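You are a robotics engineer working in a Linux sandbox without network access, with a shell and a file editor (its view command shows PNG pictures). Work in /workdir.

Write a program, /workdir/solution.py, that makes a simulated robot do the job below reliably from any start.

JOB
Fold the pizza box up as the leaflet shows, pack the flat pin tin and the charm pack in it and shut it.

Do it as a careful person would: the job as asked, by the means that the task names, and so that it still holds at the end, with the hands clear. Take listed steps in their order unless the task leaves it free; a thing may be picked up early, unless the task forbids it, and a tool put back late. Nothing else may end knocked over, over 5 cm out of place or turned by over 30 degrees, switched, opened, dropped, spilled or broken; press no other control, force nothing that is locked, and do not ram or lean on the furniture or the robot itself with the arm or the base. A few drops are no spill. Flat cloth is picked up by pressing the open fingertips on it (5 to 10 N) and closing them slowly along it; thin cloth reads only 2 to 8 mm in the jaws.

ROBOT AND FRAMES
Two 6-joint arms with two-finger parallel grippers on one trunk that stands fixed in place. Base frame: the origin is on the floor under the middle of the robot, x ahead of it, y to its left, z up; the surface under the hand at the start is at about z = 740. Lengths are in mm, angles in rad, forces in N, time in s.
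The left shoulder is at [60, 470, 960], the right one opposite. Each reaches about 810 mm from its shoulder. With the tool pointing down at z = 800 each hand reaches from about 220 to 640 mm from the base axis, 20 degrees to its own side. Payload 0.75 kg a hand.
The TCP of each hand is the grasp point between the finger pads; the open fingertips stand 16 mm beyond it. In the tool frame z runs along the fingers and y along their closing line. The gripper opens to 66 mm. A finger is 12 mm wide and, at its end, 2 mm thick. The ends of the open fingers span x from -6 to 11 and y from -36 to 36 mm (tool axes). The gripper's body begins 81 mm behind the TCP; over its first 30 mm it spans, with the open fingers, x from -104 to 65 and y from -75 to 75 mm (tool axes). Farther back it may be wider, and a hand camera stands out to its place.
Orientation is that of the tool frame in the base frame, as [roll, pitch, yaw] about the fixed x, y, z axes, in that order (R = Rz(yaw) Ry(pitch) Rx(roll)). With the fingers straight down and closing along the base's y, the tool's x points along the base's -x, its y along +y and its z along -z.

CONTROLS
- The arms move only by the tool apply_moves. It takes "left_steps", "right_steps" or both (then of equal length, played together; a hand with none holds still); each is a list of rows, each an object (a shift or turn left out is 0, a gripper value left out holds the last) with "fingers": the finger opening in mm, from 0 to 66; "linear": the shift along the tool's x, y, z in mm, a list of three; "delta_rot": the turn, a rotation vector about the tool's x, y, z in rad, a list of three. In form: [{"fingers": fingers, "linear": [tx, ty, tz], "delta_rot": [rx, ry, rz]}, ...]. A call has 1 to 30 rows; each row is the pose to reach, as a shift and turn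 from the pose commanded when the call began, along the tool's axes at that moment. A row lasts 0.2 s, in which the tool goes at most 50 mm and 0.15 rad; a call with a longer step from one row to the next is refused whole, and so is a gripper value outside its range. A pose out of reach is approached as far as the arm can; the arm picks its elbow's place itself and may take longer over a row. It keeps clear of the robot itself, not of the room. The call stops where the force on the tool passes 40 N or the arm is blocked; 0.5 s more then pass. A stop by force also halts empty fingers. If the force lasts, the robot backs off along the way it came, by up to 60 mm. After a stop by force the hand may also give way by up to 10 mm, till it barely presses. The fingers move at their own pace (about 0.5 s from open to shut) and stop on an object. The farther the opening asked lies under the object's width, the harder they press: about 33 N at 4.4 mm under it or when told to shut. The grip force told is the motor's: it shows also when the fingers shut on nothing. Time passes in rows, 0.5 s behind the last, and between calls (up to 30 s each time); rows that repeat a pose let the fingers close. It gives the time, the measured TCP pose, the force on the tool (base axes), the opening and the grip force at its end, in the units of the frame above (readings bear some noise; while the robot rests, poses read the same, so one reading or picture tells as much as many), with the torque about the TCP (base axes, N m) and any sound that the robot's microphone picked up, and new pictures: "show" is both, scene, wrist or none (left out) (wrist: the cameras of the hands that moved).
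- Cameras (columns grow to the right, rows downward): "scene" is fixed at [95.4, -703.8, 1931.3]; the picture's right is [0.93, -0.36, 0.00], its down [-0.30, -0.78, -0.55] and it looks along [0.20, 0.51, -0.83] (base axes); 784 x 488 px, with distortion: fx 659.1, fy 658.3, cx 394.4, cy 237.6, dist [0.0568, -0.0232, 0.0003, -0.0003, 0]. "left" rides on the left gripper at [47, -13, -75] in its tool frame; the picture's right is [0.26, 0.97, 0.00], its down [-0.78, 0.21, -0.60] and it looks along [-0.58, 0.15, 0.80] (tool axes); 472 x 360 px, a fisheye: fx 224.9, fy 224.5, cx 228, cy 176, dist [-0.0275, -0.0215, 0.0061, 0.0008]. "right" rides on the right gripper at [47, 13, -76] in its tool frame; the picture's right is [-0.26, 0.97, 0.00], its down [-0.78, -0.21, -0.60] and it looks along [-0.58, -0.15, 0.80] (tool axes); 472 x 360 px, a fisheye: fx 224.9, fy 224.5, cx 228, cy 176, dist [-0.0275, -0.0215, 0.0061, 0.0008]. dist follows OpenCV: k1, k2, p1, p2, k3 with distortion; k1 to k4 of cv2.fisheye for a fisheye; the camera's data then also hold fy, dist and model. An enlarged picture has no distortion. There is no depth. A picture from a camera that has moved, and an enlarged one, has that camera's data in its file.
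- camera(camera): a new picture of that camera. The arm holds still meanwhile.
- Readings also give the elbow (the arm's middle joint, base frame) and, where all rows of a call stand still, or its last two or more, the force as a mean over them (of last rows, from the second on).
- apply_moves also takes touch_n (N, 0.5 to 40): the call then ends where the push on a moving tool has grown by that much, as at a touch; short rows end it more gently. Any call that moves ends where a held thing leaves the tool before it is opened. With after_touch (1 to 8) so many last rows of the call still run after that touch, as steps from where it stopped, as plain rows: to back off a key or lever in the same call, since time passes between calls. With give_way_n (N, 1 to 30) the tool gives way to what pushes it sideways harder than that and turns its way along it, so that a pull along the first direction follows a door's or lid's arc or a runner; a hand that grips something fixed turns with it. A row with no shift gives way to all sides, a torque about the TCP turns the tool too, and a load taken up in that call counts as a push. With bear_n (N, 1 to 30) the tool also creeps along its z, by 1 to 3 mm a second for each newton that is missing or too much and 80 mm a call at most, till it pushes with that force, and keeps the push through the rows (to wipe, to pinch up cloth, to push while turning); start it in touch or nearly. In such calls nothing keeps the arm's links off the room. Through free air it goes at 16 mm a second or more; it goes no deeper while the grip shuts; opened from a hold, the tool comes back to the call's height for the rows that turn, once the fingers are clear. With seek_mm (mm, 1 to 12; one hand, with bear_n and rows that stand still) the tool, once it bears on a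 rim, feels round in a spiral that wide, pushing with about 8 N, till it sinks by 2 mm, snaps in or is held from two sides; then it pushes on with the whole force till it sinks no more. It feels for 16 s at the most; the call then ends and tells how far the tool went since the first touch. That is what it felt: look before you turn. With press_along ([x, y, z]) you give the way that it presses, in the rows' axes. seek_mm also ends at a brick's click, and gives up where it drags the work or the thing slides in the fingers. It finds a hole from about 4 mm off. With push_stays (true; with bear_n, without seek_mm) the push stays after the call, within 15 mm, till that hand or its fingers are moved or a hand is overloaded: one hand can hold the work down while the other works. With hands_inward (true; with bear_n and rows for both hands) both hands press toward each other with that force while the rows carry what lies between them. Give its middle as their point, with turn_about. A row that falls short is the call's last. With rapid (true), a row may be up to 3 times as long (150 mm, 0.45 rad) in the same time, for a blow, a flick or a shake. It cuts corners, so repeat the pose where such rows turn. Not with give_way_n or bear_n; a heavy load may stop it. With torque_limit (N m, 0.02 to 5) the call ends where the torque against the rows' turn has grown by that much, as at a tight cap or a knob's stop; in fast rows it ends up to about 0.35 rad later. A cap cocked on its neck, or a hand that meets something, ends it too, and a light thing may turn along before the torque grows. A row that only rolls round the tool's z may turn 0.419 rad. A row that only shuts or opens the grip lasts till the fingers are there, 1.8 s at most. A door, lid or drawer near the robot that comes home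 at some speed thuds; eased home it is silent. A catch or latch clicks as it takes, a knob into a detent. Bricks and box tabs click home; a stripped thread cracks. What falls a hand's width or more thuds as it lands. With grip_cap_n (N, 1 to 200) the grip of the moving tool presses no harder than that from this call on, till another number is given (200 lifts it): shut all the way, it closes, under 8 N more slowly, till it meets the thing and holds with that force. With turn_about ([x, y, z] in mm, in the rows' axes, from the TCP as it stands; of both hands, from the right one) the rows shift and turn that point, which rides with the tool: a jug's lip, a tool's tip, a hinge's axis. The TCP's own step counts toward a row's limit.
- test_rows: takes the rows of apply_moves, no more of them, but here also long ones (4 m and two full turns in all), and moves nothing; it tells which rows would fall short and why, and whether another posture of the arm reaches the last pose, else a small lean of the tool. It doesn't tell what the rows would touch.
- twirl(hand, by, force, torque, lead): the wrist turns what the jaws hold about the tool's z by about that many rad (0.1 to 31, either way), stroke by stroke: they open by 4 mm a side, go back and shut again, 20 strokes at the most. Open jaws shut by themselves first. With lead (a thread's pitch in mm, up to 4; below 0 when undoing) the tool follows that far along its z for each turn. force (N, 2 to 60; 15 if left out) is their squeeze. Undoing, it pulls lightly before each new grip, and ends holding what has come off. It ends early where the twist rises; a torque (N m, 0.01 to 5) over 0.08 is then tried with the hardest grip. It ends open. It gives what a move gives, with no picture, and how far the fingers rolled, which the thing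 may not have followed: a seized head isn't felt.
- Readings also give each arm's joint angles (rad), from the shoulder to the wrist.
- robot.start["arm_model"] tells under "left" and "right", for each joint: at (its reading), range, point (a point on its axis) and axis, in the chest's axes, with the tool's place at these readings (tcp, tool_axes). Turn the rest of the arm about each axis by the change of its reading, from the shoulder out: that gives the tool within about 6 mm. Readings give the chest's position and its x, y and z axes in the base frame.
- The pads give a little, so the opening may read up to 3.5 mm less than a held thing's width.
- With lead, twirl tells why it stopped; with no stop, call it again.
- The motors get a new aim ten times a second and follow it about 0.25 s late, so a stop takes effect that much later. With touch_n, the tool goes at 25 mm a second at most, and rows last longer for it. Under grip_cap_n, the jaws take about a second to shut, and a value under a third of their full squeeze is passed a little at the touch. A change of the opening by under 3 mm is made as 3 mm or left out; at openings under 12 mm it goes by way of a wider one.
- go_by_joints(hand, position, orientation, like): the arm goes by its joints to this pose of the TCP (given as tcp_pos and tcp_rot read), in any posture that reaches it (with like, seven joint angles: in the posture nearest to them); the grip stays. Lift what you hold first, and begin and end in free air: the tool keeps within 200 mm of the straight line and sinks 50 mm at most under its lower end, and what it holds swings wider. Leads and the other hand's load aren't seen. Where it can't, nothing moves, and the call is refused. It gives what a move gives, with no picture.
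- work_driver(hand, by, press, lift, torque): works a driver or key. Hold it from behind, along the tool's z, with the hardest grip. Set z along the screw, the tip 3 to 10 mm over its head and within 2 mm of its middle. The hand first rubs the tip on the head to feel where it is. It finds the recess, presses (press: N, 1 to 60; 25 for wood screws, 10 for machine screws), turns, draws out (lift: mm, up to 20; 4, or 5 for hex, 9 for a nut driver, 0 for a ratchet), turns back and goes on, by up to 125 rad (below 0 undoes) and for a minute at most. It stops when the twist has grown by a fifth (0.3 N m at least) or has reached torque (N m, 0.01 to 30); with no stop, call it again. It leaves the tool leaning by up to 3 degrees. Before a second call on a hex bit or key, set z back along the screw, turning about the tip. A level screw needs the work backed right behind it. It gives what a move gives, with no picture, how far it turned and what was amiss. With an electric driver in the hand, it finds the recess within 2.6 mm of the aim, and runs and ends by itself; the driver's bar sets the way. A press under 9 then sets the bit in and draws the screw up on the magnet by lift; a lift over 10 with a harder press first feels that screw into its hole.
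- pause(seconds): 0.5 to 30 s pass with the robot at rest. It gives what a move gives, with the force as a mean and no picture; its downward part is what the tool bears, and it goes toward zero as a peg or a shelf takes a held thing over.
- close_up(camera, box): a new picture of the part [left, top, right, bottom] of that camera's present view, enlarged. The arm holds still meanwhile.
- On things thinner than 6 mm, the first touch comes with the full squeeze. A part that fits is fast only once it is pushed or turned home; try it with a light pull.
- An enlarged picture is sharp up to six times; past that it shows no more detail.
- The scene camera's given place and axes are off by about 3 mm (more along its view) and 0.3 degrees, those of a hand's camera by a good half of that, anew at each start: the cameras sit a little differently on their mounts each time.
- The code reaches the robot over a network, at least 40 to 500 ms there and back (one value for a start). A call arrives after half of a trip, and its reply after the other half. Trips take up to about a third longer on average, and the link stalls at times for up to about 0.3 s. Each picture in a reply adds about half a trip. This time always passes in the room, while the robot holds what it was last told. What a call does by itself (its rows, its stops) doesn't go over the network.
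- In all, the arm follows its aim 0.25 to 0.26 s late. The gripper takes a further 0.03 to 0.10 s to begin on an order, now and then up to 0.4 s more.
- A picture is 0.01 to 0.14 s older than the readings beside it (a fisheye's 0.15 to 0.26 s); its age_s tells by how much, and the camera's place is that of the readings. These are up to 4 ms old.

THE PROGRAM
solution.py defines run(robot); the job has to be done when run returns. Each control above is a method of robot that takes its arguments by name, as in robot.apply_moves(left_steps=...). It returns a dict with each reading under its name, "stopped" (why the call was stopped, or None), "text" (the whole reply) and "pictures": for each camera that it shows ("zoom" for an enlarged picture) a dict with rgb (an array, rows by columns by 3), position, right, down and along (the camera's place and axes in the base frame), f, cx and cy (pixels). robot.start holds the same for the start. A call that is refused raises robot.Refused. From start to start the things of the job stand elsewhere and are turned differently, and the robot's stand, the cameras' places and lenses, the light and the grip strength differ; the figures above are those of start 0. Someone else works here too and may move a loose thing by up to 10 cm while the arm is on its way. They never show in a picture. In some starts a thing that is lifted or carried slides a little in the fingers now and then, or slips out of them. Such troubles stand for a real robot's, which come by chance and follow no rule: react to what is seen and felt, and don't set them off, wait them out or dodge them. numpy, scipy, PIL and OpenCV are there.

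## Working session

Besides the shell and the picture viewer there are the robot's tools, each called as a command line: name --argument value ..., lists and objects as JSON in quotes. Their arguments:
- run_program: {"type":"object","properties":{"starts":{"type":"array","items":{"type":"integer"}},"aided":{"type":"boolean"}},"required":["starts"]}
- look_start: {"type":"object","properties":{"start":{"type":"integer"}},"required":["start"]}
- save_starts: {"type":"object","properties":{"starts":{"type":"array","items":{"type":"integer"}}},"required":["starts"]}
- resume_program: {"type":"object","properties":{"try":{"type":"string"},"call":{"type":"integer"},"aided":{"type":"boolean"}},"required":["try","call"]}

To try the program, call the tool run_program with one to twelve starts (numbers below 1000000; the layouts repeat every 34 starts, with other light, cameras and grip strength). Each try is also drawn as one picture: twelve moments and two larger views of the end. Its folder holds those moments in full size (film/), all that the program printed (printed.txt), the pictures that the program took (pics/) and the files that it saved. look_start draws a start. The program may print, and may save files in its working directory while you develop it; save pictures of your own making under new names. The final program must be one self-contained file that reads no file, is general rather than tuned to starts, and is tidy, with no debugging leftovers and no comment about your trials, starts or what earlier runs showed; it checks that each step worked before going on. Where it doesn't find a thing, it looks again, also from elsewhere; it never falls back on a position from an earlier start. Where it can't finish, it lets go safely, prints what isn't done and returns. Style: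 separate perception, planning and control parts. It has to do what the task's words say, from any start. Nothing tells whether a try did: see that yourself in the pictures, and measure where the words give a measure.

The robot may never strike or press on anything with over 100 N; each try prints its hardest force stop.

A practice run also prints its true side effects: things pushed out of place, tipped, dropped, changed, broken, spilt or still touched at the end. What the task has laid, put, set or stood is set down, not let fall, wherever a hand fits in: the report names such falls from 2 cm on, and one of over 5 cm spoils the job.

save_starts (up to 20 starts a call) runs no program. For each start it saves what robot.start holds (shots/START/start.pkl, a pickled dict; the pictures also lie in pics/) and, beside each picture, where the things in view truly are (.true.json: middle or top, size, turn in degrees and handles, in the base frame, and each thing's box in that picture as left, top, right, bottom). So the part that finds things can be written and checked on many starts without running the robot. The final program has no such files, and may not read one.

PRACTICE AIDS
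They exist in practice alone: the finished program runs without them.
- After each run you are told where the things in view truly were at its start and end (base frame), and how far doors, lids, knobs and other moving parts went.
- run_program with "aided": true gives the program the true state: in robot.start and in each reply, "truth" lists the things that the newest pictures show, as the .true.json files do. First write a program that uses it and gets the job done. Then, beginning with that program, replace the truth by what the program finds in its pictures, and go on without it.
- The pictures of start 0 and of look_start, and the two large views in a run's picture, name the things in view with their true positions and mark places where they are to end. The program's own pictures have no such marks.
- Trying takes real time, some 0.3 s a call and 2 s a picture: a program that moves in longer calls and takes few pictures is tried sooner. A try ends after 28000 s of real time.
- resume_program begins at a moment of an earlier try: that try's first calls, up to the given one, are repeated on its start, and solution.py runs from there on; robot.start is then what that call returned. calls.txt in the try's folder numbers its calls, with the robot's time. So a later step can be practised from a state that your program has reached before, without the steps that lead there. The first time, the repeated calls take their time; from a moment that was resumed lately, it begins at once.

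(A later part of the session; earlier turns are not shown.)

```bash
cd /workdir && for f in f1 f3 f4 f5 f7 f8; do echo "#### $f"; cat dev/$f.py; done
```

```text
#### f1
def tip(side,opening,x=5.): return vec(x,side*opening/2,15.6)
class Crease:
    WIDTH={'side':49.5,'wing':40.7,'flap':40.5,'wall top':54.6}
    def __init__(self,world,name,along):
        o,B=world.box(); out=BOX.out[name]; self.out=B@out; self.axis=np.cross(self.out,Z)
        self.origin=o+B@(BOX.pivot[name]*(1,1,0)+np.abs(np.cross(out,Z))*along); self.width=self.WIDTH[name.rstrip('+-')]
    def at(self,p): return self.origin+self.out*p[0]+Z*p[1]
    def face(self,a,r=None):
        r=self.width if r is None else r; a=rad(a)
        return vec(r*np.cos(a)+1.5*np.sin(a),1.5+r*np.sin(a)-1.5*np.cos(a))
    def tool(self,t,lean,flip):
        c=self.out*np.cos(rad(t))+Z*np.sin(rad(t)); z=self.out*np.sin(rad(t))-Z*np.cos(rad(t))
        return frame(z*np.cos(rad(lean))+self.axis*np.sin(rad(lean)),c*flip)
def stroke(cr,a0,a1,tmax=48):
    """(angle, inner tip, tilt, opening)"""
    E=cr.face(a0); d=min(66-(2.5 if a0<15 else 4)-E[0],42); I=vec(-d,3); s=E[1]+.4 if a0<15 else E[1]-2; out=[]; sliding=False; t=0
    for a in np.linspace(a0,a1,int((a1-a0)/3)+2):
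        v=cr.face(a)-I; sliding=sliding or a-t>56
        t=max(t,a-85) if sliding else deg(np.arctan2(v[1],v[0])-np.arcsin(s/norm(v)))
        if t>tmax and not sliding: break
        if t<=tmax: out.append((a,I,t,v@vec(np.cos(rad(t)),np.sin(rad(t)))))
        else:
            r=max(d*np.sin(rad(tmax)),20); J=I-vec(min(54-d,(a-85-tmax)*1.),0); v=cr.face(a,r)-J; out.append((a,J,deg(np.arctan2(v[1],v[0])),norm(v)))
    return out
def fold_pass(rig,arm,name,along,target):
    w=rig.world; cr=Crease(w,name,along); a0=max(deg(w.angles.get(name,0)+(w.angles['inner wall']*.87 if name=='wall top' else 0)),0); path=stroke(cr,a0,target if a0>2.5 else 33)
    N,side,excess,cap=(27,6,10,20) if a0<5 else (27,3,8,17) if a0<15 else (24,0,6,15)
    u=unit((cr.origin-arm.chain.shoulder)*(1,1,0)); sgn=np.sign(u@cr.axis); flip=1 if cr.tool(0,0,1)[:,0]@u<0 else -1
    for lean_ in range(0,50,5):
        x=5. if lean_==0 else 10.
        def step(I,t,g,**k): return Step(cr.at(I),cr.tool(t,sgn*lean_,flip),point=tip(-flip,g,x),**k)
        a,I,t,g=path[0]; wide=vec(0 if a0<15 else 4,0); top=cr.face(a0)[1]
        press=[step(I+wide+(0,top+25),t+8,66,fingers=66),step(I+wide+(0,7),t,66,pace=12),step(I+(0,5),t,66,pace=4),step(I,t,66,pace=4),Step(push=-(N-4)*Z)]
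        load=-N*Z-side*cr.out
        fold=[step(I,t,g,fingers=max(g-excess,0),push=load*np.clip((155-a)/20,0,1)) for a,I,t,g in path]; fold[0].wait=6
        rest=.6*(path[-1][0]-20); back=[p for p in path[::-2] if p[0]>=rest]
        a,I,t,g=back[-1]; off=vec(cr.face(rest-8)[0]+6-66,8)
        back=[step(I,t,g,fingers=min(g+2,66),push=-Z*8*np.clip((150-a)/20,0,1)) for a,I,t,g in back]
        back+=[step(I+(0,3),t,g,push=0*Z,pace=4),step(I+(0,3),t,66,fingers=66),step(off,min(t,8),66,pace=10),step(off+(0,55),10,66,pace=25)]
        if arm.reaches(press+fold+back): break
    log(f'-- {name} from {a0:.0f} to {path[-1][0]:.0f} d {-path[0][1][0]:.0f} tilt {path[-1][2]:.0f} g {path[-1][3]:.0f} lean {lean_}')
    ok=rig.move(arm,*press,tag='press'); w.feel(arm.name,arm.q,arm.point,TABLE+3)
    ok=ok and rig.move(arm,fold[0],grip_cap_n=cap) and rig.move(arm,*fold[1:],tag='fold'); log('  grasp',rig.reply[arm.name+'_grasp_force']); slipped=a0<15 and (not ok or rig.reply[arm.name+'_grasp_force']<5)
    rig.call('camera',camera=arm.name)
    if not ok: rig.sync(arm,3); log('  (both lost)')
    if slipped: back=[Step(push=0*Z,fingers=min(66,arm.opening+4)),Step(arm.pose()[0]+20*Z,pace=5),Step(fingers=66,wait=1),back[-1]]
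    if not rig.move(arm,*back): rig.sync(arm,3); rig.move(arm,*back[-2:],tag='recover')
def drag(rig,arm,goal,N=15):
    w=rig.world; o,B=w.box(); spot=vec(0,-70,0); A=frame(-Z,X); A=A if A[:,0]@Y<0 else frame(-Z,-X)
    arm.point=vec(5,0,15.6); to=vec(*goal,TABLE)+spot
    rig.move(arm,Step(o+B@spot+50*Z,B@A,fingers=66),Step(o+B@spot+10*Z,pace=15),Step(o+B@spot+3*Z,pace=4),Step(push=-N*Z),tag='press')
    u=unit(to-o-B@spot)
    rig.move(arm,Step(push=-N*Z+N*.4*u),Step(to+3*Z,A,pace=12),tag='drag')
    rig.move(arm,Step(push=0*Z),Step(to+60*Z,pace=15),tag='up')
def fold(rig,arm,name,along,target,enough):
    for i in range(6):
        if deg(rig.world.angles.get(name,0))>enough: break
        o=rig.world.box()[0]
        if not 388<o[0]<425: drag(rig,arm,(405+(405-o[0])*.3,o[1])); sense(rig,arm)
        fold_pass(rig,arm,name,along,target); sense(rig,arm)
#### f3
def fingers_frame(B,closing,tilt,lean_,toward):
    """closing: box direction from the inner to the outer finger; tilt: top toward closing; lean: top toward `toward`."""
    c=closing*np.cos(rad(tilt))-Z*np.sin(rad(tilt)); up=closing*np.sin(rad(tilt))+Z*np.cos(rad(tilt))
    R=frame(-(up*np.cos(rad(lean_))+toward*np.sin(rad(lean_))),c); flip=1 if R[:,0]@toward>0 else -1
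    return B@R*(flip,flip,1),flip
def insist(rig,arm,most,tol=.8):
    n=unit(arm.push); give=1000*(arm.chain.levers(arm.q,arm.point,n)**2/arm.STIFFNESS).sum()
    for _ in range(6):
        miss=(arm.aim()[0]-arm.pose()[0])@n; F=norm(arm.push); log(f'   insist miss {miss:.1f} F {F:.1f} give {give:.2f} read',arm.force)
        if miss<tol or F>=most-.01: break
        assert rig.move(arm,Step(push=n*min(most,F+max(2,miss/give)),wait=1))
    return miss
def hold(rig,arm,spot,N=18,lean_=30):
    o,B=rig.world.box(); toward=Y if arm is rig.left else -Y
    R,_=fingers_frame(B,X,0,lean_,toward); p=o+B@vec(*spot,3)
    ok=rig.move(arm,Step(p+90*Z+B@toward*30,R,point=vec(10,0,15.6),fingers=44),Step(p+10*Z,pace=20),Step(p+2*Z,pace=4),Step(p,pace=4),Step(push=-N*Z),tag='hold')
    rig.world.feel(arm.name,arm.q,arm.point,TABLE+3)
def release(rig,arm,away):
    p=arm.aim()[0]; rig.move(arm,Step(push=0*Z),Step(p+15*Z,pace=8),Step(p+80*Z,pace=25),Step(p+110*Z+away))
def ear(rig,arm,s,e,target=170):
    w=rig.world; o,B=w.box(); mark='+' if s>0 else '-'; name=('front' if e>0 else 'back')+' ear'+mark; wall=rad(80)
    a0=deg(w.angles.get(name,0))
    for lean_,tilt0 in ((30,16),(30,10),(35,6),(40,3),(45,0)):
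        def step(a,up=0,wall=wall,**k):
            P,t=BOX.poses({'side'+mark:wall,name:rad(a)})[name]; p=P@vec(s*104,e*(93.5+38),0)+t-s*X*np.interp(a,(85,100),(0,2.4))
            p[2]=max(p[2],13); g=np.interp(a,(95,125),(66,0)); R,flip=fingers_frame(B,s*X,np.interp(a,(50,100,150),(tilt0,0,-12)),lean_,e*Y)
            return Step(o+B@p+up*Z,R,point=tip(flip,g,0),fingers=g,**k)
        come=[step(a0-28,70),step(a0-28,pace=15)]; go=[step(a,pace=8) for a in np.linspace(a0-15,target,20)]; go[-1].wait=2
        back=[step(a,pace=12,wall=rad(74)) for a in np.linspace(target,.6*target-22,8)]; back.append(Step(back[-1].at+70*Z+B@Y*e*20,pace=20))
        if arm.reaches(come+go+back): break
    log('-- ear',s,e,'lean',lean_,tilt0)
    assert rig.move(arm,*come,tag='by')
    for part in (go,):
        assert rig.move(arm,*part,tag='go'); rig.call('camera',camera=arm.name); assert norm(arm.pose()[0]-arm.aim()[0])<12
    assert rig.move(arm,*back)

def sweep(rig,arm,name,along,target):
    w=rig.world; o,B=w.box(); cr=Crease(w,name,along); a0=deg(w.angles[name]); toward=Y if arm is rig.left else -Y; out=BOX.out[name]
    for t0,lean_ in ((20,15),(10,20),(5,25),(0,25),(0,30),(0,35),(0,40),(0,45)):
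        def step(a,off=(0,0),F=1,**k):
            t=np.interp(a,(45,90),(t0,0)); R,flip=fingers_frame(B,out,t,lean_,toward); E=cr.face(a)
            p=E-min(12,E[1]-1.5)*vec(np.sin(rad(t)),np.cos(rad(t))) if a<90-t else cr.face(a,cr.width-np.interp(a,(100,135),(12,7)))
            b=rad(max(a,80)); push=(Z*np.cos(b)-cr.out*np.sin(b))*F*(np.interp(a,(20,60,90,135,150),(8,5,6,10,16)) if target>100 else 6)
            return Step(cr.at(p+off),R,point=tip(flip,66,10),fingers=66,push=push,**k)
        come=[step(a0,(10,60),0),step(a0,(8,6),0,pace=15),step(a0,(4,0),0,pace=5)]
        go=[step(a,pace=7) for a in np.linspace(a0,target,int((target-a0)/7)+2)]; go[-1].wait=2
        back=[step(a,F=0,pace=10) for a in np.linspace(target,78,int((target-78)/10)+2)]+[step(78,(8,45),0,pace=20)]
        if arm.reaches(come+go+back): break
    log('-- sweep',name,'tilt',t0,'lean',lean_)
    assert rig.move(arm,*come,tag='by') and rig.move(arm,*go,tag='go'); insist(rig,arm,28 if target>100 else 12); rig.call('camera',camera=arm.name)
    assert rig.move(arm,*back)
#### f4
def front_lift(rig,arm,top=60,x=-10,lean_=8):
    w=rig.world; o,B=w.box()
    def step(y,z,t,g,**k):
        R,flip=fingers_frame(B,Y,t,lean_,-X); return Step(o+B@vec(x,y,z),R,point=tip(flip,g,10),fingers=g,**k)
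    assert rig.move(arm,step(203,70,8,40),step(203,10,8,40,pace=15),step(203,2,8,40,pace=4),step(203,.3,8,40,pace=4),Step(push=-3*Z),tag='down')
    w.feel(arm.name,arm.q,arm.point,TABLE+.3)
    assert rig.move(arm,step(200,.3,8,40,push=-6*B@Y),step(199,1,8,40,push=-12*B@Y+2*Z,wait=2),tag='bite')
    arc=[]
    for a in np.arange(4,top+1,4):
        u=vec(0,np.cos(rad(a)),np.sin(rad(a))); r=53.3
        arc.append(step(145.5+r*u[1],1+r*u[2],8,40,pace=3,push=B@(-12*u+3*np.cross(X,u))))
    for part in (arc[:6],arc[6:]):
        assert rig.move(arm,*part,tag='arc'); rig.call('camera',camera=arm.name)
    p=arm.aim()[0]; assert rig.move(arm,Step(p+B@vec(0,25,10),pace=6,push=0*Z),Step(p+B@vec(0,50,20)))
def roll_over(rig,arm,x=-10,lean_=8):
    w=rig.world; o,B=w.box(); h=deg([w.angles[n] for n in ('front wall','wall top','inner wall')])
    def step(h1,h2,h3,off=(0,0),grip=0,**k):
        P,t=BOX.poses(dict(zip(('front wall','wall top','inner wall'),rad([h1,h2,h3]))))['inner wall']; a=h1+h2+h3
        tilt=np.interp(a,(180,225,255,268),(35,22,6,0))
        p=P@vec(x,183,-1.2)+t if a>77 else P@vec(x,200,-1.2)+t-17*vec(0,np.sin(rad(13)),np.cos(rad(13)))
        p=p+(0,*off); p[1]+=1.2; p[2]=max(p[2],4); g=np.clip((np.interp(a,(240,268),(101,98))-p[1])/np.cos(rad(tilt)),0,66) if h1>=90 else 0
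        k.setdefault('push',B@P@Z*np.interp(a,(110,180,240,265),(0,8,8,0)))
        R,flip=fingers_frame(B,Y,tilt,lean_,-X); return Step(o+B@p,R,point=tip(-flip,g,5),fingers=max(g-grip,0),**k)
    assert rig.move(arm,step(*h,off=(20,50)),step(*h,off=(20,0),pace=15),step(*h,off=(5,0),pace=10),tag='under',grip_cap_n=25)
    up=[step(a,h[1]+6,h[2]+6,pace=8) for a in np.linspace(h[0],90,18)]
    for part in (up,):
        assert rig.move(arm,*part,tag='up'); rig.call('camera',camera=arm.name)
    over=[step(90,h[1]+6+(84-h[1])*k,h[2]+6+(84-h[2])*k,pace=6) for k in np.linspace(0,1,25)]
    ok=rig.move(arm,*over[:18],tag='over') and rig.move(arm,*over[18:],tag='over'); rig.call('camera',camera=arm.name)
    keep(rig,'over')
def latch(rig,arm):
    p=arm.aim()[0]
    rig.move(arm,Step(fingers=0,wait=3),tag='squeeze',grip_cap_n=33); rig.call('camera',camera=arm.name)
    for F in (8,16):
        rig.move(arm,Step(push=-F*Z,wait=2),tag=f'down{F}'); rig.call('camera',camera=arm.name)
    rig.move(arm,Step(push=0*Z))
    assert rig.move(arm,Step(fingers=20,wait=2)); rig.call('camera',camera=arm.name); assert rig.move(arm,Step(p+70*Z,pace=12))
def press_top(rig,arm,x=0):
    o,B=rig.world.box(); R,flip=fingers_frame(B,X,0,15,Y); p=o+B@vec(x,91.5,52)
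    assert rig.move(arm,Step(p+40*Z,R,point=vec(8,0,15.6),fingers=50),Step(p+8*Z,pace=10),Step(p+3*Z,pace=3),tag='top')
    for F in (8,15,22,29):
        rig.move(arm,Step(p,push=-F*Z,wait=1),tag=f'F{F}'); rig.call('camera',camera=arm.name)
    rig.move(arm,Step(push=0*Z),Step(p+50*Z,pace=10))
#### f5
def hold_top(rig,arm,N=30,lean_=15):
    o,B=rig.world.box(); R,flip=fingers_frame(B,X,0,lean_,Y); p=o+B@vec(0,90,53)
    return rig.move(arm,Step(p+40*Z,R,point=vec(10,0,15.6),fingers=60),Step(p+8*Z,pace=10),Step(p,pace=3),Step(push=-N*Z,wait=2),tag='hold top')
def bite(rig,arm,name,along,top=62,A=14):
    w=rig.world; o,B=w.box(); cr=Crease(w,name,along); out=BOX.out[name]; W=cr.width
    toward=np.cross(out,Z); toward=toward*np.sign((B@toward)@(arm.chain.shoulder-cr.origin))
    for t,lean_ in ((8,8),(8,16),(4,24),(4,32),(0,40)):
        def step(p,**k):
            R,flip=fingers_frame(B,out,t,lean_,toward); return Step(cr.at(p),R,point=tip(flip,40,10),fingers=40,**k)
        down=[step((W+3,70)),step((W+3,10),pace=15),step((W+3,2),pace=4),step((W+3,.3),pace=4),Step(push=-3*Z)]
        grab=[step((W,.3),push=-6*cr.out),step((W-1,1),push=-A*cr.out+2*Z,wait=2)]
        arc=[]
        for a in rad(np.arange(4,top+1,4)):
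            c,s=np.cos(a),np.sin(a); arc.append(step(((W-1.3)*c,1+(W-1.3)*s),pace=3,push=-A*(cr.out*c+Z*s)+3.5*(Z*c-cr.out*s)))
        away=[Step(arc[-1].at+25*cr.out+10*Z,pace=6,push=0*Z),Step(arc[-1].at+40*cr.out+20*Z)]
        if arm.reaches(down+grab+arc+away): break
    log('-- bite',name,t,lean_)
    assert rig.move(arm,*down,tag='down'); w.feel(arm.name,arm.q,arm.point,TABLE+.3)
    assert rig.move(arm,*grab,tag='bite') and rig.move(arm,*arc,tag='arc'); rig.call('camera',camera=arm.name)
    assert rig.move(arm,*away)
def sweep2(rig,arm,name,along,target):
    w=rig.world; o,B=w.box(); cr=Crease(w,name,along); a0=deg(w.angles[name]); out=BOX.out[name]
    toward=np.cross(out,Z); toward=toward*np.sign((B@toward)@(arm.chain.shoulder-cr.origin))
    for t0,lean_ in ((20,15),(10,20),(5,25),(0,25),(0,30),(0,35),(0,40),(0,45)):
        def step(a,off=(0,0),F=1,**k):
            t=np.interp(a,(45,90),(t0,0)); R,flip=fingers_frame(B,out,t,lean_,toward); E=cr.face(a)
            p=E-min(12,E[1]-1.5)*vec(np.sin(rad(t)),np.cos(rad(t))) if a<90-t else cr.face(a,cr.width-np.interp(a,(100,135),(12,7)))
            b=rad(max(a,80)); push=(Z*np.cos(b)-cr.out*np.sin(b))*F*np.interp(a,(20,60,90,135,165),(8,6,8,11,16))
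            return Step(cr.at(p+off),R,point=tip(flip,66,10),fingers=66,push=push,**k)
        come=[step(a0,(10,60),0),step(a0,(8,6),0,pace=15),step(a0,(4,0),0,pace=5)]
        go=[step(a,pace=7) for a in np.linspace(a0,target,int((target-a0)/7)+2)]; go[-1].wait=2
        back=[step(a,F=0,pace=10) for a in np.linspace(target,84,int((target-84)/10)+2)]+[step(84,(8,45),0,pace=20)]
        if arm.reaches(come+go+back): break
    log('-- sweep',name,'tilt',t0,'lean',lean_)
    assert rig.move(arm,*come,tag='by') and rig.move(arm,*go,tag='go'); insist(rig,arm,28); rig.call('camera',camera=arm.name)
    assert rig.move(arm,*back)
#### f7
def panel(w,name,**angles):
    o,B=w.box(); P,t=BOX.poses({k.replace('_',' '):rad(v) for k,v in angles.items()})[name]; return B@P,o+B@t
def scoop(rig,arm,top=66,A=12):
    w=rig.world; o,B=w.box()
    def step(e,y=-368.5,z=1,A=0,T=0,**k):
        P,t=panel(w,'lid',lid=e); R,flip=fingers_frame(B,-Y,np.interp(e,(0,60),(15,10)),8,-X)
        return Step(P@vec(0,y,z)+t,R,point=tip(flip,40,10),fingers=40,push=P@vec(0,A,T),**k)
    assert rig.move(arm,step(0,-373,60),step(0,-373,10,pace=15),step(0,-373,2.5,pace=4),step(0,-373,.3,T=-2,pace=4),tag='down'); w.feel(arm.name,arm.q,arm.point,TABLE+.3)
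    assert rig.move(arm,step(0,-369,.3,A=6),step(0,-367,.5,A=A,T=1,wait=2),tag='bite')
    assert rig.move(arm,*[step(e,-367.5,A=A,T=2,pace=3) for e in (.5,1,2,3,4)],tag='lift')
    assert rig.move(arm,*[step(e,A=np.interp(e,(6,20),(A,7)),T=1,pace=12) for e in np.linspace(6,top,21)],tag='arc'); rig.call('camera',camera=arm.name)
    assert rig.move(arm,*[step(e,A=4,pace=20) for e in np.linspace(top,36,7)],step(34,-385,-8),step(34,-400,20))
def twist(rig,arm,s,target=118,phi=10):
    w=rig.world; name='wing'+('+' if s>0 else '-'); e=deg(w.angles['lid']); b=deg(w.angles['back wall']); a0=deg(w.angles.get(name,0))
    def step(a,back=0,**k):
        P,t=panel(w,name,back_wall=b,lid=e,**{name:a}); z=vec(-s*np.sin(rad(phi)),np.cos(rad(phi)),0); R=frame(z,-s*Z)
        assert R[0,0]*s>0
        return Step(P@(vec(s*112,-284,1.5)-back*z)+t,P@R,point=vec(5,0,15.6),**k)
    come=[step(a0,75,fingers=36),step(a0,45,pace=15),step(a0,pace=8)]; rest=.6*(target-20)
    go=[Step(fingers=0,wait=4)]+[step(a,pace=18) for a in np.linspace(a0,target,18)]; go[-1].wait=1
    back=[step(a,pace=18) for a in np.linspace(target,rest,8)]+[Step(fingers=24,wait=2),step(rest,50,pace=10),step(rest,100)]
    log('-- twist',name,arm.reaches(come+go+back))
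    assert rig.move(arm,*come,tag='come'); rig.call('camera',camera=arm.name)
    assert rig.move(arm,*go,grip_cap_n=200,tag='go'); rig.call('camera',camera=arm.name)
    assert rig.move(arm,*back)
def turn_flap(rig,arm,target=118):
    w=rig.world; e0=deg(w.angles['lid']); b=deg(w.angles['back wall']); a0=deg(w.angles.get('flap',0))
    def step(a,e,back=0,**k):
        P,t=panel(w,'flap',back_wall=b*e/e0,lid=e,flap=a); z=unit(vec(.14,1,0)); R=frame(z,Z)
        return Step(P@(vec(0,-342,1.5)-back*z)+t,P@R,point=vec(5,0,15.6),**k)
    come=[step(a0,e0,75,fingers=36),step(a0,e0,40,pace=15),step(a0,e0,pace=8)]; rest=.6*(target-20)
    go=[Step(fingers=0,wait=4)]+[step(a,np.interp(a,(20,100),(e0,0)),pace=14) for a in np.linspace(a0,target,18)]; go[-1].wait=1
    back=[step(a,0,pace=18) for a in np.linspace(target,rest,8)]+[Step(fingers=24,wait=2),step(rest,0,40,pace=10),step(rest,0,80)]
    log('-- flap',arm.reaches(come+go+back))
    assert rig.move(arm,*come,tag='come'); rig.call('camera',camera=arm.name)
    assert rig.move(arm,*go,grip_cap_n=200,tag='go'); rig.call('camera',camera=arm.name)
    assert rig.move(arm,*back)
#### f8
def behind(B,o,y,z,t,g,x=0,lean_=3,side=1,**k):
    R,flip=fingers_frame(B,-Y,t,lean_,-X); return Step(o+B@vec(x,y,z),R,point=tip(flip,g,7),fingers=g,**k)
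def on_lid(rig,a,b,r,off=1.5,H=0,N=0,pace=8,**k):
    o,B=rig.world.box(); P,t=BOX.poses({'back wall':rad(a),'lid':rad(b)})['lid']; p=P@vec(0,-146-r,-off)+t; z=max(p[2],2.6)
    return behind(B,o,p[1],z,min(np.interp(z,(2,20,45,60),(49,57,66,70)),np.interp(a+b,(110,180),(70,25))),0,push=B@(Y*H+P@Z*N),pace=pace,**k)
def stop_front(rig,arm):
    o,B=rig.world.box(); R,flip=fingers_frame(B,X,0,35,Y); p=o+B@vec(0,98.5,38)
    return rig.move(arm,Step(p+B@vec(0,40,60),R,point=vec(0,0,15.6),fingers=66),Step(p+B@vec(0,10,0),pace=15),Step(p,pace=4),tag='stop')
def before(rig,y,z,t=58,H=0,V=0,**k):
    o,B=rig.world.box(); R,flip=fingers_frame(B,Y,t,3,-X); return Step(o+B@vec(0,y,z),R,point=vec(7,0,15.6),fingers=0,push=-B@Y*H-V*Z,**k)
def on_flap(rig,e,f,v,off=1.5,N=0,a=89,**k):
    o,B=rig.world.box(); P,t=BOX.poses({'back wall':rad(a),'lid':rad(180-a-e),'flap':rad(f)})['flap']; p=P@vec(0,-328.7-v,-off)+t
    return before(rig,p[1],p[2],H=N*np.cos(rad(e)),V=N*np.sin(rad(e)),**k)
def yz(a,b,r,off=1.5):
    P,t=BOX.poses({'back wall':rad(a),'lid':rad(b)})['lid']; return (P@vec(0,-146-r,-off+1.5)+t)[1:]
def straddle(rig,u,l,H=0,V=0,**k):
    o,B=rig.world.box(); d=u-l; g=min(norm(d),66); R,flip=fingers_frame(B,-Y,deg(np.arctan2(d[1],d[0])),3,-X)
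    return Step(o+B@vec(0,*l),R,point=tip(flip,g,7),fingers=g,push=B@Y*H-V*Z,**k)
def wide(rig,e,a=90,**k):
    l=vec(-98-(90-a)*.72,42); r=np.interp(66,[norm(yz(a,180-a-e,r)-l) for r in (40,70)],(40,70)); return straddle(rig,yz(a,180-a-e,r),l,**k)
def where(rig,tag=''):
    L,R=rig.arms; w=rig.world; r=rig.call('camera',camera='left'); things={x['name'].replace('pizza box ',''):x for x in r['truth']}
    r=rig.call('camera',camera='scene'); things.update({x['name'].replace('pizza box ',''):x for x in r['truth']})
    pose,ang=true_state(things); o,B=vec(*pose[:2],TABLE),rot_z(pose[2]); Ps=BOX.poses(ang)
    def rel(p,n): return ((p-o)@B-Ps[n][1])@Ps[n][0]
    pl=L.pose()[0]; pr,Rr=R.pose(); pu=pr+Rr@(vec(7,-np.sign(R.point[1])*R.opening/2,15.6)-R.point); f=rel(pl,'flap'); u=rel(pu,'lid')
    log(f"{tag} box y {pose[1]:.1f} wall {deg(ang['back wall']):.1f} e {180-deg(ang['back wall']+ang['lid']):.1f} flap {deg(ang['flap']):.1f} | L {((pl-o)@B)[1:]} v {-328.7-f[1]:.1f} off {-f[2]:.1f} F {L.force} | R low {((pr-o)@B)[1:]} r {-146-u[1]:.1f} off {-u[2]:.1f} F {R.force}")
def pad_flap(rig,e,f,v,off=0,N=0,V=0,a=90,t=24,g=50,**k):
    o,B=rig.world.box(); P,s=BOX.poses({'back wall':rad(a),'lid':rad(180-a-e),'flap':rad(f)})['flap']; p=P@vec(0,-328.7-v,-off)+s
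    R,flip=fingers_frame(B,Y,t,3,-X); return Step(o+B@p,R,point=tip(flip,g,7),fingers=g,push=B@P@Z*N-V*Z,**k)
```

```bash
cd /workdir && for f in e17 e21 e24 e26 e27 e28; do echo "#### $f"; cat dev/$f.py; done; ls runs | tr '\n' ' '
```

```text
#### e17
def run(robot):
    rig=restore(robot); L,R=rig.arms; w=rig.world; o,B=w.box()
    rig.sync(L); hold(rig,L,(0,120),N=22)
    for n in ('side+','side-'): sweep(rig,R,n,-40,150); sense(rig,R)
    for s in (1,-1): ear(rig,R,s,-1,168); sense(rig,R,L)
    release(rig,L,vec(0,80,0)); hold(rig,R,(0,-75),N=22)
    for s in (1,-1): ear(rig,L,s,1,166); sense(rig,L,R)
    for n in ('side-','side+'): sweep(rig,L,n,60,91); sense(rig,L)
    keep(rig,'ears')
    rig.move(R,Step(push=R.push+6*B@Y))
    front_lift(rig,L); sense(rig,L,R)
    keep(rig,'lifted')
    assert deg(w.angles['wall top']+w.angles['inner wall'])>6
    roll_over(rig,L); sense(rig,L,R)
    keep(rig,'front')
#### e21
def probe(rig,arm,steps):
    keepv={k:v for k,v in vars(arm).items()}; rows=arm.rows(steps); vars(arm).update(keepv)
    rows=rows[-1:] if len(rows)>30 else rows
    r=rig.robot.test_rows(**{arm.name+'_steps':[dict(linear=((p-arm.command[0])@arm.command[1]).tolist(),fingers=float(f),delta_rot=rotvec(arm.command[1].T@R).tolist()) for p,R,f in rows]}); NCALL[0]+=1
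    return r['text']
def run(robot):
    rig=restore(robot); L,R=rig.arms; w=rig.world; o,B=w.box(); arm=L
    p=arm.pose()[0]
    rig.move(arm,Step(p-2*Z,fingers=0,wait=5,push=-6*Z),tag='squeeze',grip_cap_n=10); log(rig.reply['left_grasp_force'])
    q=R.aim()[0]; rig.move(R,Step(push=0*Z),Step(q+15*Z,pace=8),Step(q+100*Z,pace=25),tag='rel')
    for t in (35,45,55,62):
        A,flip=fingers_frame(B,-X,t,8,-Y); at=o+B@vec(-76,90,54); pt=tip(0,0,5)
        come=[Step(at+B@vec(-40,-120,50),A,point=pt,fingers=0),Step(at+B@vec(-20,0,30)),Step(at+8*Z,pace=15)]
        txt=probe(rig,R,come+[Step(at-5*Z)]); log(t,R.reaches(come),txt[:300])
        if 'other arm' not in txt and R.reaches(come): break
    assert rig.move(R,*come,tag='come'); rig.call('camera',camera='right'); keep(rig,'come')
    rig.move(R,Step(at,pace=3),tag='touch')
    for F in (10,17,24,30):
        ok=rig.move(R,Step(at-1*Z,push=-F*Z,wait=2),tag=f'F{F}'); log(rig.reply.get('sound')); rig.call('camera',camera='right')
        if not ok: break
    rig.move(R,Step(push=0*Z),Step(at+B@vec(-20,0,30),pace=10),Step(at+B@vec(-40,-120,50))); rig.call('camera',camera='right')
    assert rig.move(arm,Step(fingers=20,wait=2,push=0*Z)); rig.call('camera',camera=arm.name); assert rig.move(arm,Step(p+70*Z,pace=12))
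    sense(rig,L,R)
    keep(rig,'front')
#### e24
def run(robot):
    rig=restore(robot); L,R=rig.arms; w=rig.world; o,B=w.box()
    hold(rig,L,(0,15),26,20)
    scoop(rig,R); sense(rig,R); keep(rig,'scooped'); assert w.angles['lid']>.3
    for s in (-1,1): twist(rig,R,s); sense(rig,R)
    turn_flap(rig,R); sense(rig,R); keep(rig,'turned')
    for n,al in (('flap',0),('wing+',-250),('wing-',-250)):
        rig.move(R,Step(R.aim()[0]*(1,1,0)+860*Z)); sweep2(rig,R,n,al,170); sense(rig,R)
    keep(rig,'wings')
#### e26
def run(robot):
    rig=restore(robot); L,R=rig.arms; w=rig.world; o,B=w.box(); at=lambda *a,**k: on_lid(rig,*a,**k)
    for n,al in (('wing+',-250),('wing-',-250)):
        rig.move(R,Step(R.aim()[0]*(1,1,0)+860*Z)); sweep2(rig,R,n,al,172); sense(rig,R)
    keep(rig,'wings')
    release(rig,L,0*Y); hold(rig,L,(0,42),22,33)
    rig.move(R,Step(R.aim()[0]+60*Z))
    assert rig.move(R,at(0,0,250,-110,pace=40),at(0,0,235,-14,pace=15),at(0,0,228,-5,pace=4),at(0,0,222,pace=4),tag='down')
    assert rig.move(R,at(0,0,182,pace=5),at(0,0,176,H=4,pace=3),tag='under'); rig.call('camera',camera='right')
    assert rig.move(R,*[at(0,e,np.interp(e,(15,45,65),(176,165,140)),H=np.interp(e,(10,35),(3,1)),pace=10) for e in (*np.arange(2,21,1.5),*np.arange(24,67,4))],tag='up'); rig.call('camera',camera='right')
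    assert rig.move(R,*[at(0,67,r,N=100/r,pace=10) for r in (110,80,60,45,32)],tag='root'); sense(rig,R,L)
    assert rig.move(R,*[at(a,np.interp(a,(0,20,45,72),(67,58,48,41)),32,N=4,pace=5) for a in np.linspace(0,70,13)],tag='wall'); sense(rig,R,L)
    assert rig.move(R,at(50,35,32),at(25,30,40,15),at(25,30,70,40,pace=15),at(25,30,120,100,pace=20),tag='back'); sense(rig,R,L)
    assert w.angles['back wall']>.3
    release(rig,L,vec(0,60,0)); sense(rig,L); keep(rig,'raised')
    o,B=w.box(); a0,b0=deg(w.angles['back wall']),deg(w.angles['lid'])
    assert rig.move(L,before(rig,150,110),before(rig,112,40,pace=15),before(rig,100,38,pace=4),tag='stop')
    assert rig.move(R,at(a0,b0,55,40,pace=15),at(a0,b0,35,10,pace=10),at(a0,b0,32,pace=4),tag='root'); rig.call('camera',camera='right')
    up=[at(a,np.interp(a,(a0,90),(b0,42)),32,N=3,H=np.interp(a,(60,90),(0,4)),pace=5) for a in np.linspace(a0,90,13)]
    assert rig.play({R:up,L:[Step(wait=8),Step(push=-2*B@Y,wait=3),Step(push=-4*B@Y,wait=2)]},tag='wall'); sense(rig,R,L)
    keep(rig,'upright'); o,B=w.box()
    assert rig.move(R,*[at(90,b,32,N=7,H=3,pace=3) for b in (48,54,60,65)],tag='wings'); sense(rig,R,L); keep(rig,'entered')
    e0,f0=180-deg(w.angles['lid']+w.angles['back wall']),deg(w.angles['flap'])
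    assert rig.move(L,Step(push=0*Z),before(rig,150,45,pace=15),before(rig,150,140,pace=20),on_flap(rig,e0,f0,25,18,pace=10),on_flap(rig,e0,f0,25,pace=4),tag='to flap'); sense(rig,R,L)
    fs=np.linspace(f0,106,12)
    assert rig.play({L:[on_flap(rig,np.interp(f,(f0,106),(e0,18)),f,25,N=np.interp(f,(f0,106),(2,11)),pace=4) for f in fs],
                     R:[at(90,np.interp(f,(f0,106),(90-e0,72)),32,N=7,H=np.interp(f,(f0,106),(3,11)),pace=4) for f in fs]},tag='bend'); sense(rig,R,L); keep(rig,'bent')
    es=(16,14,12,10,8.5)
    assert rig.play({L:[on_flap(rig,e,104,25,N=11,pace=4) for e in es],R:[at(90,90-e,32,N=9,H=11,pace=4) for e in es]},tag='tuck'); sense(rig,R,L)
    assert rig.play({L:[before(rig,92,60,pace=3),before(rig,110,70,pace=10)],R:[at(90,82,32,N=9,H=3,pace=4)]},tag='let'); sense(rig,R,L); keep(rig,'tucked')
    assert rig.move(L,before(rig,110,125,t=40,pace=15),before(rig,65,110,t=30,pace=15),before(rig,68,85,t=30,pace=8),before(rig,70,54,t=30,V=5,pace=4),before(rig,70,52,t=30,V=10,wait=2),tag='home'); sense(rig,R,L); keep(rig,'shut')
    p=R.aim()[0]; rig.move(R,Step(push=0*Z),Step(p+B@vec(0,-8,20),pace=5),Step(p+B@vec(0,-30,120),pace=15)); sense(rig,R,L)
    rig.move(L,before(rig,70,62,t=30,pace=3),before(rig,110,130,t=30)); sense(rig,R,L); rig.call('pause',seconds=30); sense(rig,R,L);  rig.call('pause',seconds=30); sense(rig,R,L); log(angles_now())
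#### e27
def run(robot):
    rig=restore(robot); L,R=rig.arms; w=rig.world; o,B=w.box(); at=lambda *a,**k: on_lid(rig,*a,**k)
    a0,b0=deg(w.angles['back wall']),deg(w.angles['lid'])
    assert rig.move(L,before(rig,150,110),before(rig,112,40,pace=15),before(rig,100,38,pace=4),tag='stop')
    assert rig.move(R,at(a0,b0,55,40,pace=15),at(a0,b0,35,10,pace=10),at(a0,b0,32,pace=4),tag='root')
    up=[]
    for a in np.linspace(a0,90,14):
        u=yz(a,np.interp(a,(a0,90),(b0,42)),32,3); g=np.interp(a,(45,85),(.01,42)); t=rad(np.interp(a,(30,90),(66,57)))
        up.append(straddle(rig,u,u-g*vec(np.cos(t),np.sin(t)),H=np.interp(a,(30,90),(2,6)),pace=5))
    assert rig.play({R:up,L:[Step(wait=8),Step(push=-2*B@Y,wait=3),Step(push=-5*B@Y,wait=2)]},tag='wall'); sense(rig,R,L)
    keep(rig,'upright'); o,B=w.box()
    assert rig.move(R,*[straddle(rig,yz(90,b,r),vec(-98,42),H=7,V=2,pace=4) for b,r in ((44,35),(46,42),(48,49),(50,56))],*[wide(rig,e,H=7,V=3,pace=5) for e in (35,30,25)],tag='wings'); sense(rig,R,L); keep(rig,'entered')
    assert rig.play({L:[Step(push=0*Z),before(rig,150,45,pace=15),before(rig,150,140,pace=20)],R:[wide(rig,25,89,H=1,V=3)]},tag='free'); sense(rig,R,L)
    e0,f0=180-deg(w.angles['lid']+w.angles['back wall']),deg(w.angles['flap'])
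    assert rig.move(L,on_flap(rig,e0,f0,29,18,pace=10),on_flap(rig,e0,f0,29,pace=4),tag='to flap'); sense(rig,R,L)
    fs=np.linspace(f0,104,12)
    assert rig.play({L:[on_flap(rig,np.interp(f,(f0,104),(e0,19)),f,28,N=np.interp(f,(f0,104),(2,9)),pace=4) for f in fs],
                     R:[wide(rig,25,89,H=np.interp(f,(f0,104),(2,10)),V=1,pace=4) for f in fs]},tag='bend'); sense(rig,R,L); keep(rig,'bent')
    assert w.angles['flap']>rad(96)
    es=(17,15,13,11,9.5)
    assert rig.play({L:[on_flap(rig,e,102,28,N=9,pace=4) for e in es],R:[wide(rig,e+2,89,H=10,V=2,pace=4) for e in es]},tag='tuck'); sense(rig,R,L)
    assert rig.play({L:[before(rig,92,60,pace=3),before(rig,110,70,pace=10)],R:[wide(rig,9,89,H=2,V=5,pace=4)]},tag='let'); sense(rig,R,L); keep(rig,'tucked')
    assert rig.move(L,before(rig,110,125,t=40,pace=15),before(rig,65,110,t=30,pace=15),before(rig,68,85,t=30,pace=8),before(rig,70,54,t=30,V=5,pace=4),before(rig,70,52,t=30,V=10,wait=2),tag='home'); sense(rig,R,L); keep(rig,'shut')
    p=R.aim()[0]; rig.move(R,Step(push=0*Z),Step(p+B@vec(0,-8,20),pace=5),Step(p+B@vec(0,-30,120),pace=15)); sense(rig,R,L)
    rig.move(L,before(rig,70,62,t=30,pace=3),before(rig,110,130,t=30)); sense(rig,R,L); rig.call('pause',seconds=30); sense(rig,R,L);  rig.call('pause',seconds=30); sense(rig,R,L); log(angles_now())
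#### e28
def run(robot):
    rig=restore(robot); L,R=rig.arms; w=rig.world; o,B=w.box()
    assert rig.play({L:[Step(push=0*Z),before(rig,150,45,pace=15),before(rig,150,160,pace=20)],R:[wide(rig,20,90,H=1,V=3)]}); sense(rig,R,L)
    e0,f0=180-deg(w.angles['lid']+w.angles['back wall']),deg(w.angles['flap'])
    assert rig.move(L,pad_flap(rig,e0,f0,29,40,t=35,pace=15),pad_flap(rig,e0,f0,29,10,t=35,pace=10),pad_flap(rig,e0,f0,29,t=35,pace=4)); where(rig,'touch'); keep(rig,'touch')
    for f in (62,70,80,90,102):
        N=np.interp(f,(f0,104),(2,6))
        assert rig.play({L:[pad_flap(rig,e0,f,29,N=N,t=np.interp(f,(f0,102),(35,50)),pace=4)],R:[wide(rig,20,90,H=N,V=2,pace=4)]}); where(rig,f'bend {f}')
    keep(rig,'bent')
    for e in (e0-3,e0-6):
        assert rig.play({L:[pad_flap(rig,e,102,29,N=6,t=45,pace=4)]}); where(rig,f'left only {e}')
    for e in (12,9.5):
        assert rig.play({L:[pad_flap(rig,e,102,29,N=6,V=2,t=42,pace=4)],R:[wide(rig,e,90,H=6,V=4,pace=4)]}); where(rig,f'both {e}')
    p=L.aim()[0]
    assert rig.play({L:[Step(p+B@vec(0,8,1),push=0*Z,pace=2),Step(p+B@vec(0,15,6),pace=5)],R:[wide(rig,8,90,H=2,V=5,pace=4)]}); where(rig,'let'); keep(rig,'tucked')
    assert TRUTH['lid flap']['now']>80
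    assert rig.move(L,before(rig,110,125,t=40,pace=15),before(rig,65,110,t=15,pace=15),before(rig,68,85,t=10,pace=8),before(rig,70,54,t=5,V=5,pace=4),before(rig,70,52,t=5,V=10,wait=2),tag='home'); sense(rig,R,L); keep(rig,'shut')
    p=R.aim()[0]; rig.move(R,Step(push=0*Z),Step(p+B@vec(0,-8,20),pace=5),Step(p+B@vec(0,-30,120),pace=15)); sense(rig,R,L)
    rig.move(L,before(rig,70,62,t=5,pace=3),before(rig,110,130,t=30)); sense(rig,R,L); rig.call('pause',seconds=30); sense(rig,R,L);  rig.call('pause',seconds=30); sense(rig,R,L); log(angles_now())
003_start0 004_start3 005_start9 006_start24 007_start24 007_start5 008_start24 009_start24 010_start24 011_start22 012_start22 013_start22 014_start22 015_start0 015_start22 015_start5 016_start22 017_start22 018_start22 019_start22 020_start22 021_start22 022_start22 023_start22 024_start22 025_start22 026_start22 027_start22 028_start22 029_start22 030_start22 031_start22 032_start22 033_start22 034_start22 035_start22 036_start22 037_start22 038_start22 039_start22 040_start22 041_start22 042_start22 043_start22 044_start22 045_start22 046_start22 047_start22 048_start22 049_start22 050_start22 051_start22 052_start22 053_start22 054_start22 055_start22 056_start22 057_start22 058_start22 059_start22 060_start22 
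```

```bash
cd /workdir && cat runs/040*/log.txt | cut -c1-170; cat runs/042*/log.txt | cut -c1-170; cat runs/048*/log.txt | cut -c1-170; cat dev/e19.py dev/e22.py dev/e23.py
```

```text
#104 l hold aim [ -0. 120.   3.] err [ 1.  -0.2 -0.6] rot [ 0.  -0.3 -0. ] F [-7.8  8.9 20.7] o 43.9
-- sweep side+ tilt 20 lean 15
#105 r by aim [104.3 -40.   38.1] err [-0.8  0.6 -0.9] rot [-0.1 -0.  -0. ] F [15.6  8.1 -3.3] o 66.0
#106 r go aim [ 55.4 -40.   24.1] err [ 1.8 -0.3  2.8] rot [ 0.5 -0.3 -0.1] F [17.   6.9  8.5] o 66.0
   insist miss 3.3 F 16.0 give 1.75 read [17.   6.9  8.5]
   insist miss 1.4 F 18.0 give 1.75 read [11.2  2.6 10. ]
   insist miss 0.2 F 20.0 give 1.75 read [18.   6.  11.8]
  #109 T box=[415.0, -96.0, 741.0] 179.0 0 -side=80.2 -back ear=-2.0 -front ear=-2.0 +front ear=-19.3 +side=145.3 +back ear=-19.5
  #111 T box=[414.0, -97.0, 742.0] 178.0 0 +front ear=-7.0 +side=85.5 +back ear=-7.1
-- sweep side- tilt 20 lean 15
#113 r by aim [-104.5  -40.    38.1] err [-0.4 -0.  -0.8] rot [ 0.1 -0.1  0.1] F [-8.3 -7.   4.6] o 66.0
#114 r go aim [-55.5 -40.   24.1] err [ 1.1 -1.1  3.1] rot [ 0.2 -0.5  0.6] F [-20.2 -12.4  20.4] o 66.0
   insist miss 2.2 F 16.0 give 0.71 read [-20.2 -12.4  20.4]
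   insist miss -0.1 F 19.0 give 0.71 read [-19.8 -11.6  17.1]
  #116 T box=[417.0, -96.0, 741.0] 179.0 0 -side=146.9 -back ear=-22.8 -front ear=-22.6
  #118 T box=[417.0, -96.0, 742.0] 179.0 0 -side=85.9 -back ear=-9.6 -front ear=-9.4
-- ear 1 -1 lean 30 16
#120 r by aim [ 116.4 -123.7   13. ] err [-3.3 -1.6 -3. ] rot [-0.1  0.7 -0.2] F [-14.6  -4.5   5.1] o 66.0
#121 r go aim [ 82.  -56.6  15.4] err [-0.8 -0.3 -1.7] rot [-0.2  0.1  0.2] F [-13.4  -5.2   4. ] o 0.0
  #122 T +side=78.6 +back ear=165.9
  #124 T +side=75.4 +back ear=90.0
-- ear -1 -1 lean 30 16
#127 r by aim [-117.7 -122.7   13. ] err [-2.1  0.  -0.7] rot [-0.1  0.1  0.4] F [-3.4 -1.   5.1] o 66.0
#128 r go aim [-82.1 -56.6  15.4] err [ 1.2 -1.1 -0.7] rot [-0.  -0.  -0.3] F [11.7  5.5 -7.9] o 0.0
  #129 T -side=78.9 -back ear=162.8
  #131 T -side=75.4 -back ear=88.5
#135 r hold aim [ -0. -75.   3.] err [ 1.9  1.1 -0.5] rot [ 0.  -0.5  0. ] F [-4.3 -3.  19.9] o 43.9
-- ear 1 1 lean 35 6
#136 l by aim [116.3 123.8  13. ] err [ 0.7 -0.1  0.9] rot [ 0.  -0.1 -0.1] F [-15.7  11.2   4.7] o 66.0
#137 l go aim [80.8 57.  15.7] err [-1.2 -0.7  0.3] rot [ 0.2  0.  -0.2] F [-16.8  14.2   3.5] o 0.0
  #138 T box=[417.0, -96.0, 741.0] 179.0 0 +front ear=161.4
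  #140 T +front ear=88.5
-- ear -1 1 lean 30 16
#143 l by aim [-117.6  122.8   13. ] err [-1.5  3.2 -1.7] rot [ 0.7  0.1 -0.3] F [-4.9  6.8  5. ] o 65.8
#144 l go aim [-80.8  57.   15.7] err [1.5 0.  1.5] rot [-0.2  0.1  0.6] F [ 11.9 -13.9  -5.8] o 0.0
  #145 T box=[418.0, -96.0, 741.0] 179.0 0 -side=78.4 -front ear=161.9
  #147 T -side=75.8 -front ear=87.9
-- sweep side- tilt 20 lean 15
#150 l by aim [-107.8   60.    37.2] err [ 0.2 -1.   0.7] rot [-0.1  0.1  0. ] F [-8.4 14.   2.2] o 66.0
#151 l go aim [-92.3  60.   39. ] err [-1.   0.5 -0.3] rot [ 0.2 -0.1 -0.8] F [-17.2  19.8   3.3] o 66.0
   insist miss 1.0 F 6.0 give 1.68 read [-17.2  19.8   3.3]
   insist miss 0.1 F 8.0 give 1.68 read [-11.4   7.    4.6]
  #153 T box=[420.0, -97.0, 741.0] 178.0 0 -side=86.5
-- sweep side+ tilt 0 lean 45
#157 l by aim [110.7  60.   36.6] err [ 1.1 -1.5  5.8] rot [-0.5 -0.4 -0.1] F [ 20.2 -15.2  -6.8] o 66.0
#158 l go aim [92.3 60.  39. ] err [4.1 2.  3.4] rot [-0.2 -0.2  0.5] F [11.3 -4.6 -5.7] o 66.0
   insist miss 4.2 F 6.0 give 1.66 read [11.3 -4.6 -5.7]
   insist miss 0.8 F 8.5 give 1.66 read [18.6 -8.8 -6.2]
  #160 T box=[417.0, -95.0, 741.0] 179.0 0 +side=92.0 +back ear=99.9
  #162 T +side=86.2 +back ear=95.5
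== state ears at call 163
#165 l down aim [-10.  203.    0.3] err [-0.4  1.   1.1] rot [ 0.1 -0.1  0.4] F [ 0.9 -1.2  8.7] o 40.2
#166 l bite aim [-10. 199.   1.] err [ 0.2 -1.6 -0.2] rot [-0.1  0.   0.3] F [-12.1  22.7   2.5] o 42.6
#167 l arc aim [-10.  194.2  22.7] err [ 3.2 -1.   1.7] rot [-0.5 -0.5  0.2] F [-0.8 13.5 -5.9] o 42.3
  #168 T box=[418.0, -96.0, 741.0] 179.0 0 inner wall=7.8 wall top=8.4 front wall=5.5
#169 l arc aim [-10.  172.2  47.2] err [ 3.   1.3 -0.3] rot [-0.3 -0.2  0.1] F [-6.3 18.3  4.7] o 41.2
  #170 T inner wall=14.9 wall top=43.2 front wall=0.9
  #172 T inner wall=-0.4 wall top=17.9
== state lifted at call 174
#175 l under aim [-10.  200.6   4. ] err [ 0.5  0.5 -0.1] rot [-0.  -0.2  0.1] F [-6.7  6.7  5.4] o 0.0
#176 l up aim [-10.   82.2  84.8] err [1.7 1.6 2.2] rot [-0.1 -0.   0.4] F [1.5 0.1 5.7] o 23.2
  #177 T inner wall=6.7 wall top=33.6 front wall=82.9
#178 l over aim [-10.   70.4  76.1] err [ 1.4 -2.3  4.7] rot [-0.5 -0.4  0.1] F [-8.2 10.8  5.7] o 37.6
  #179 T inner wall=8.9 wall top=38.8 front wall=90.6 -front ear=92.1 +front ear=92.5
#180 l over aim [-10.   62.2  60. ] err [ 0.9 -2.1  6.1] rot [-0.7 -0.6 -0.2] F [-3.1  5.  10.8] o 46.2
  #181 T inner wall=12.0 wall top=60.1 -front ear=96.9 +front ear=96.2
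#182 l over aim [-10.   63.2  42.1] err [1.2 1.9 2.4] rot [ 0.2 -0.3  0.1] F [-7.9  9.2  8.5] o 43.8
  #183 T inner wall=51.1 wall top=63.2 front wall=87.5 -front ear=91.4 +front ear=91.8
#184 l over aim [-10.   72.7  27.5] err [1.  1.4 4.2] rot [ 0.3 -0.2 -0.1] F [-8.7  8.3  7.2] o 30.8
  #185 T box=[418.0, -95.0, 741.0] 179.0 0 inner wall=84.3 wall top=60.3 -front ear=89.3 +front ear=89.3
  !#186 stopped in row 9 (left hand): the held thing left the tool; the commanded pose is now the measured one
#186 l over aim [-9.1 87.1 25.3] err [0. 0. 0.] rot [0. 0. 0.] F [  8.5 -14.6   1.8] o 14.1
#175 l under aim [-10.  200.6   4. ] err [ 1.1 -0.1  0. ] rot [ 0.1 -0.1  0.1] F [-8.2  7.1  5.4] o 0.0
#176 l up aim [-10.   82.2  84.8] err [2.2 1.2 3. ] rot [-0.2 -0.3  0.5] F [ 2.6 -2.2  6.5] o 23.1
  #177 T box=[418.0, -96.0, 741.0] 179.0 0 inner wall=6.8 wall top=34.0 -side=85.3 -back ear=88.5 front wall=82.6 -front ear=88.6 +front ear=88.5 +side=84.7 +back ear=95.
#178 l over aim [-10.   68.   32.7] err [0.9 3.2 2. ] rot [ 0.5 -0.4  0.1] F [-9.2 11.   9.1] o 36.3
#179 l over aim [-10.  88.  20.] err [ 1.1 -0.4  5.6] rot [-0.2 -0.1  0.3] F [-3.1  6.3  7.2] o 11.8
  #180 T box=[418.0, -95.0, 741.0] 179.0 0 inner wall=109.6 wall top=64.1 -side=87.8 -back ear=90.5 front wall=89.7 +side=87.8 +back ear=97.9
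== state over at call 180
#181 l squeeze aim [-10.  88.  20.] err [1.2 0.7 5.5] rot [ 0.2 -0.2  0.2] F [-14.5  22.7   6.7] o 8.4
  #182 T inner wall=115.3
#183 l down8 aim [-10.  88.  20.] err [1.2 0.7 5.5] rot [ 0.1 -0.2  0.2] F [  7.8 -10.4  14.5] o 8.4
#185 l down16 aim [-10.  88.  20.] err [1.3 0.6 5.5] rot [-0.  -0.3  0.2] F [-4.1  6.9 16.1] o 8.4
  #189 T inner wall=103.7 wall top=58.1
  #191 T inner wall=68.2 wall top=34.0 -back ear=88.9 front wall=52.0
== state front at call 193
#206 l hold top aim [-0. 90. 53.] err [ 0.5  0.8 -2.2] rot [-0.2 -0.1 -0. ] F [ 1.4 -2.3 31.7] o 59.8
  #207 T box=[417.0, -94.0, 742.0] 178.0 0 inner wall=90.4 wall top=89.8 -side=89.2 -back ear=88.5 front wall=89.8 -front ear=89.6 +front ear=89.8 +side=89.2 +back ear=90
-- bite flap 8 8
#211 r down aim [  -0.  -372.2    0.3] err [-0.2 -0.2 -0.2] rot [-0.1 -0.1 -0.1] F [ 2.6 -0.7 15.6] o 39.9
#212 r bite aim [  -0.  -368.2    1. ] err [-0.7  0.8 -0.2] rot [ 0.3 -0.  -0.8] F [  1.4 -11.7   0.9] o 42.4
#213 r arc aim [  -0.  -348.3   35. ] err [-8.1  7.  -9.1] rot [ 0.6  1.8 -0.2] F [-2.7 -0.8 -9.5] o 40.0
  #214 T box=[417.0, -67.0, 742.0] 179.0 0 inner wall=88.0
  #216 T box=[417.0, -66.0, 742.0] 179.0 0
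-- sweep flap tilt 20 lean 15
#218 r by aim [  -0.  -373.7    1.4] err [-0.6 -1.1  0.1] rot [-0.1  0.  -0.2] F [-1.3 -3.8 11.6] o 66.0
#220 r go aim [  -0.  -296.     8.8] err [-4.5  1.5 -5.5] rot [ 0.3  0.7 -0.5] F [-7.5 -4.   4.7] o 66.0
   insist miss -5.7 F 16.0 give 0.52 read [-7.5 -4.   4.7]
  #221 T box=[418.0, -55.0, 742.0] 178.0 0
== state flap at call 228
def run(robot):
    rig=restore(robot); L,R=rig.arms; w=rig.world; o,B=w.box()
    roll_over(rig,L); sense(rig,L,R)
    keep(rig,'rolled')
    press_top(rig,L); sense(rig,L,R)
    keep(rig,'front')
def run(robot):
    rig=restore(robot); L,R=rig.arms; w=rig.world; o,B=w.box()
    rig.move(R,Step(o+B@vec(-60,-330,150),fingers_frame(B,-Y,8,8,-X)[0],fingers=40))
    hold_top(rig,L,34); rig.call('camera',camera='left'); sense(rig,R)
    rig.move(L,Step(push=-28*Z-5*B@Y))
    bite(rig,R,'flap',0); sense(rig,R)
    sweep2(rig,R,'flap',0,170); sense(rig,R)
    release(rig,L,vec(-40,120,30)); sense(rig,L,R)
    keep(rig,'flap')
def run(robot):
    rig=restore(robot); L,R=rig.arms; w=rig.world; o,B=w.box()
    fold2(rig,R,'flap',0,172,90); keep(rig,'flap')
    fold2(rig,R,'wing+',-245,165,86); keep(rig,'wing1')
    fold2(rig,R,'wing-',-245,165,86); keep(rig,'wings')
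```

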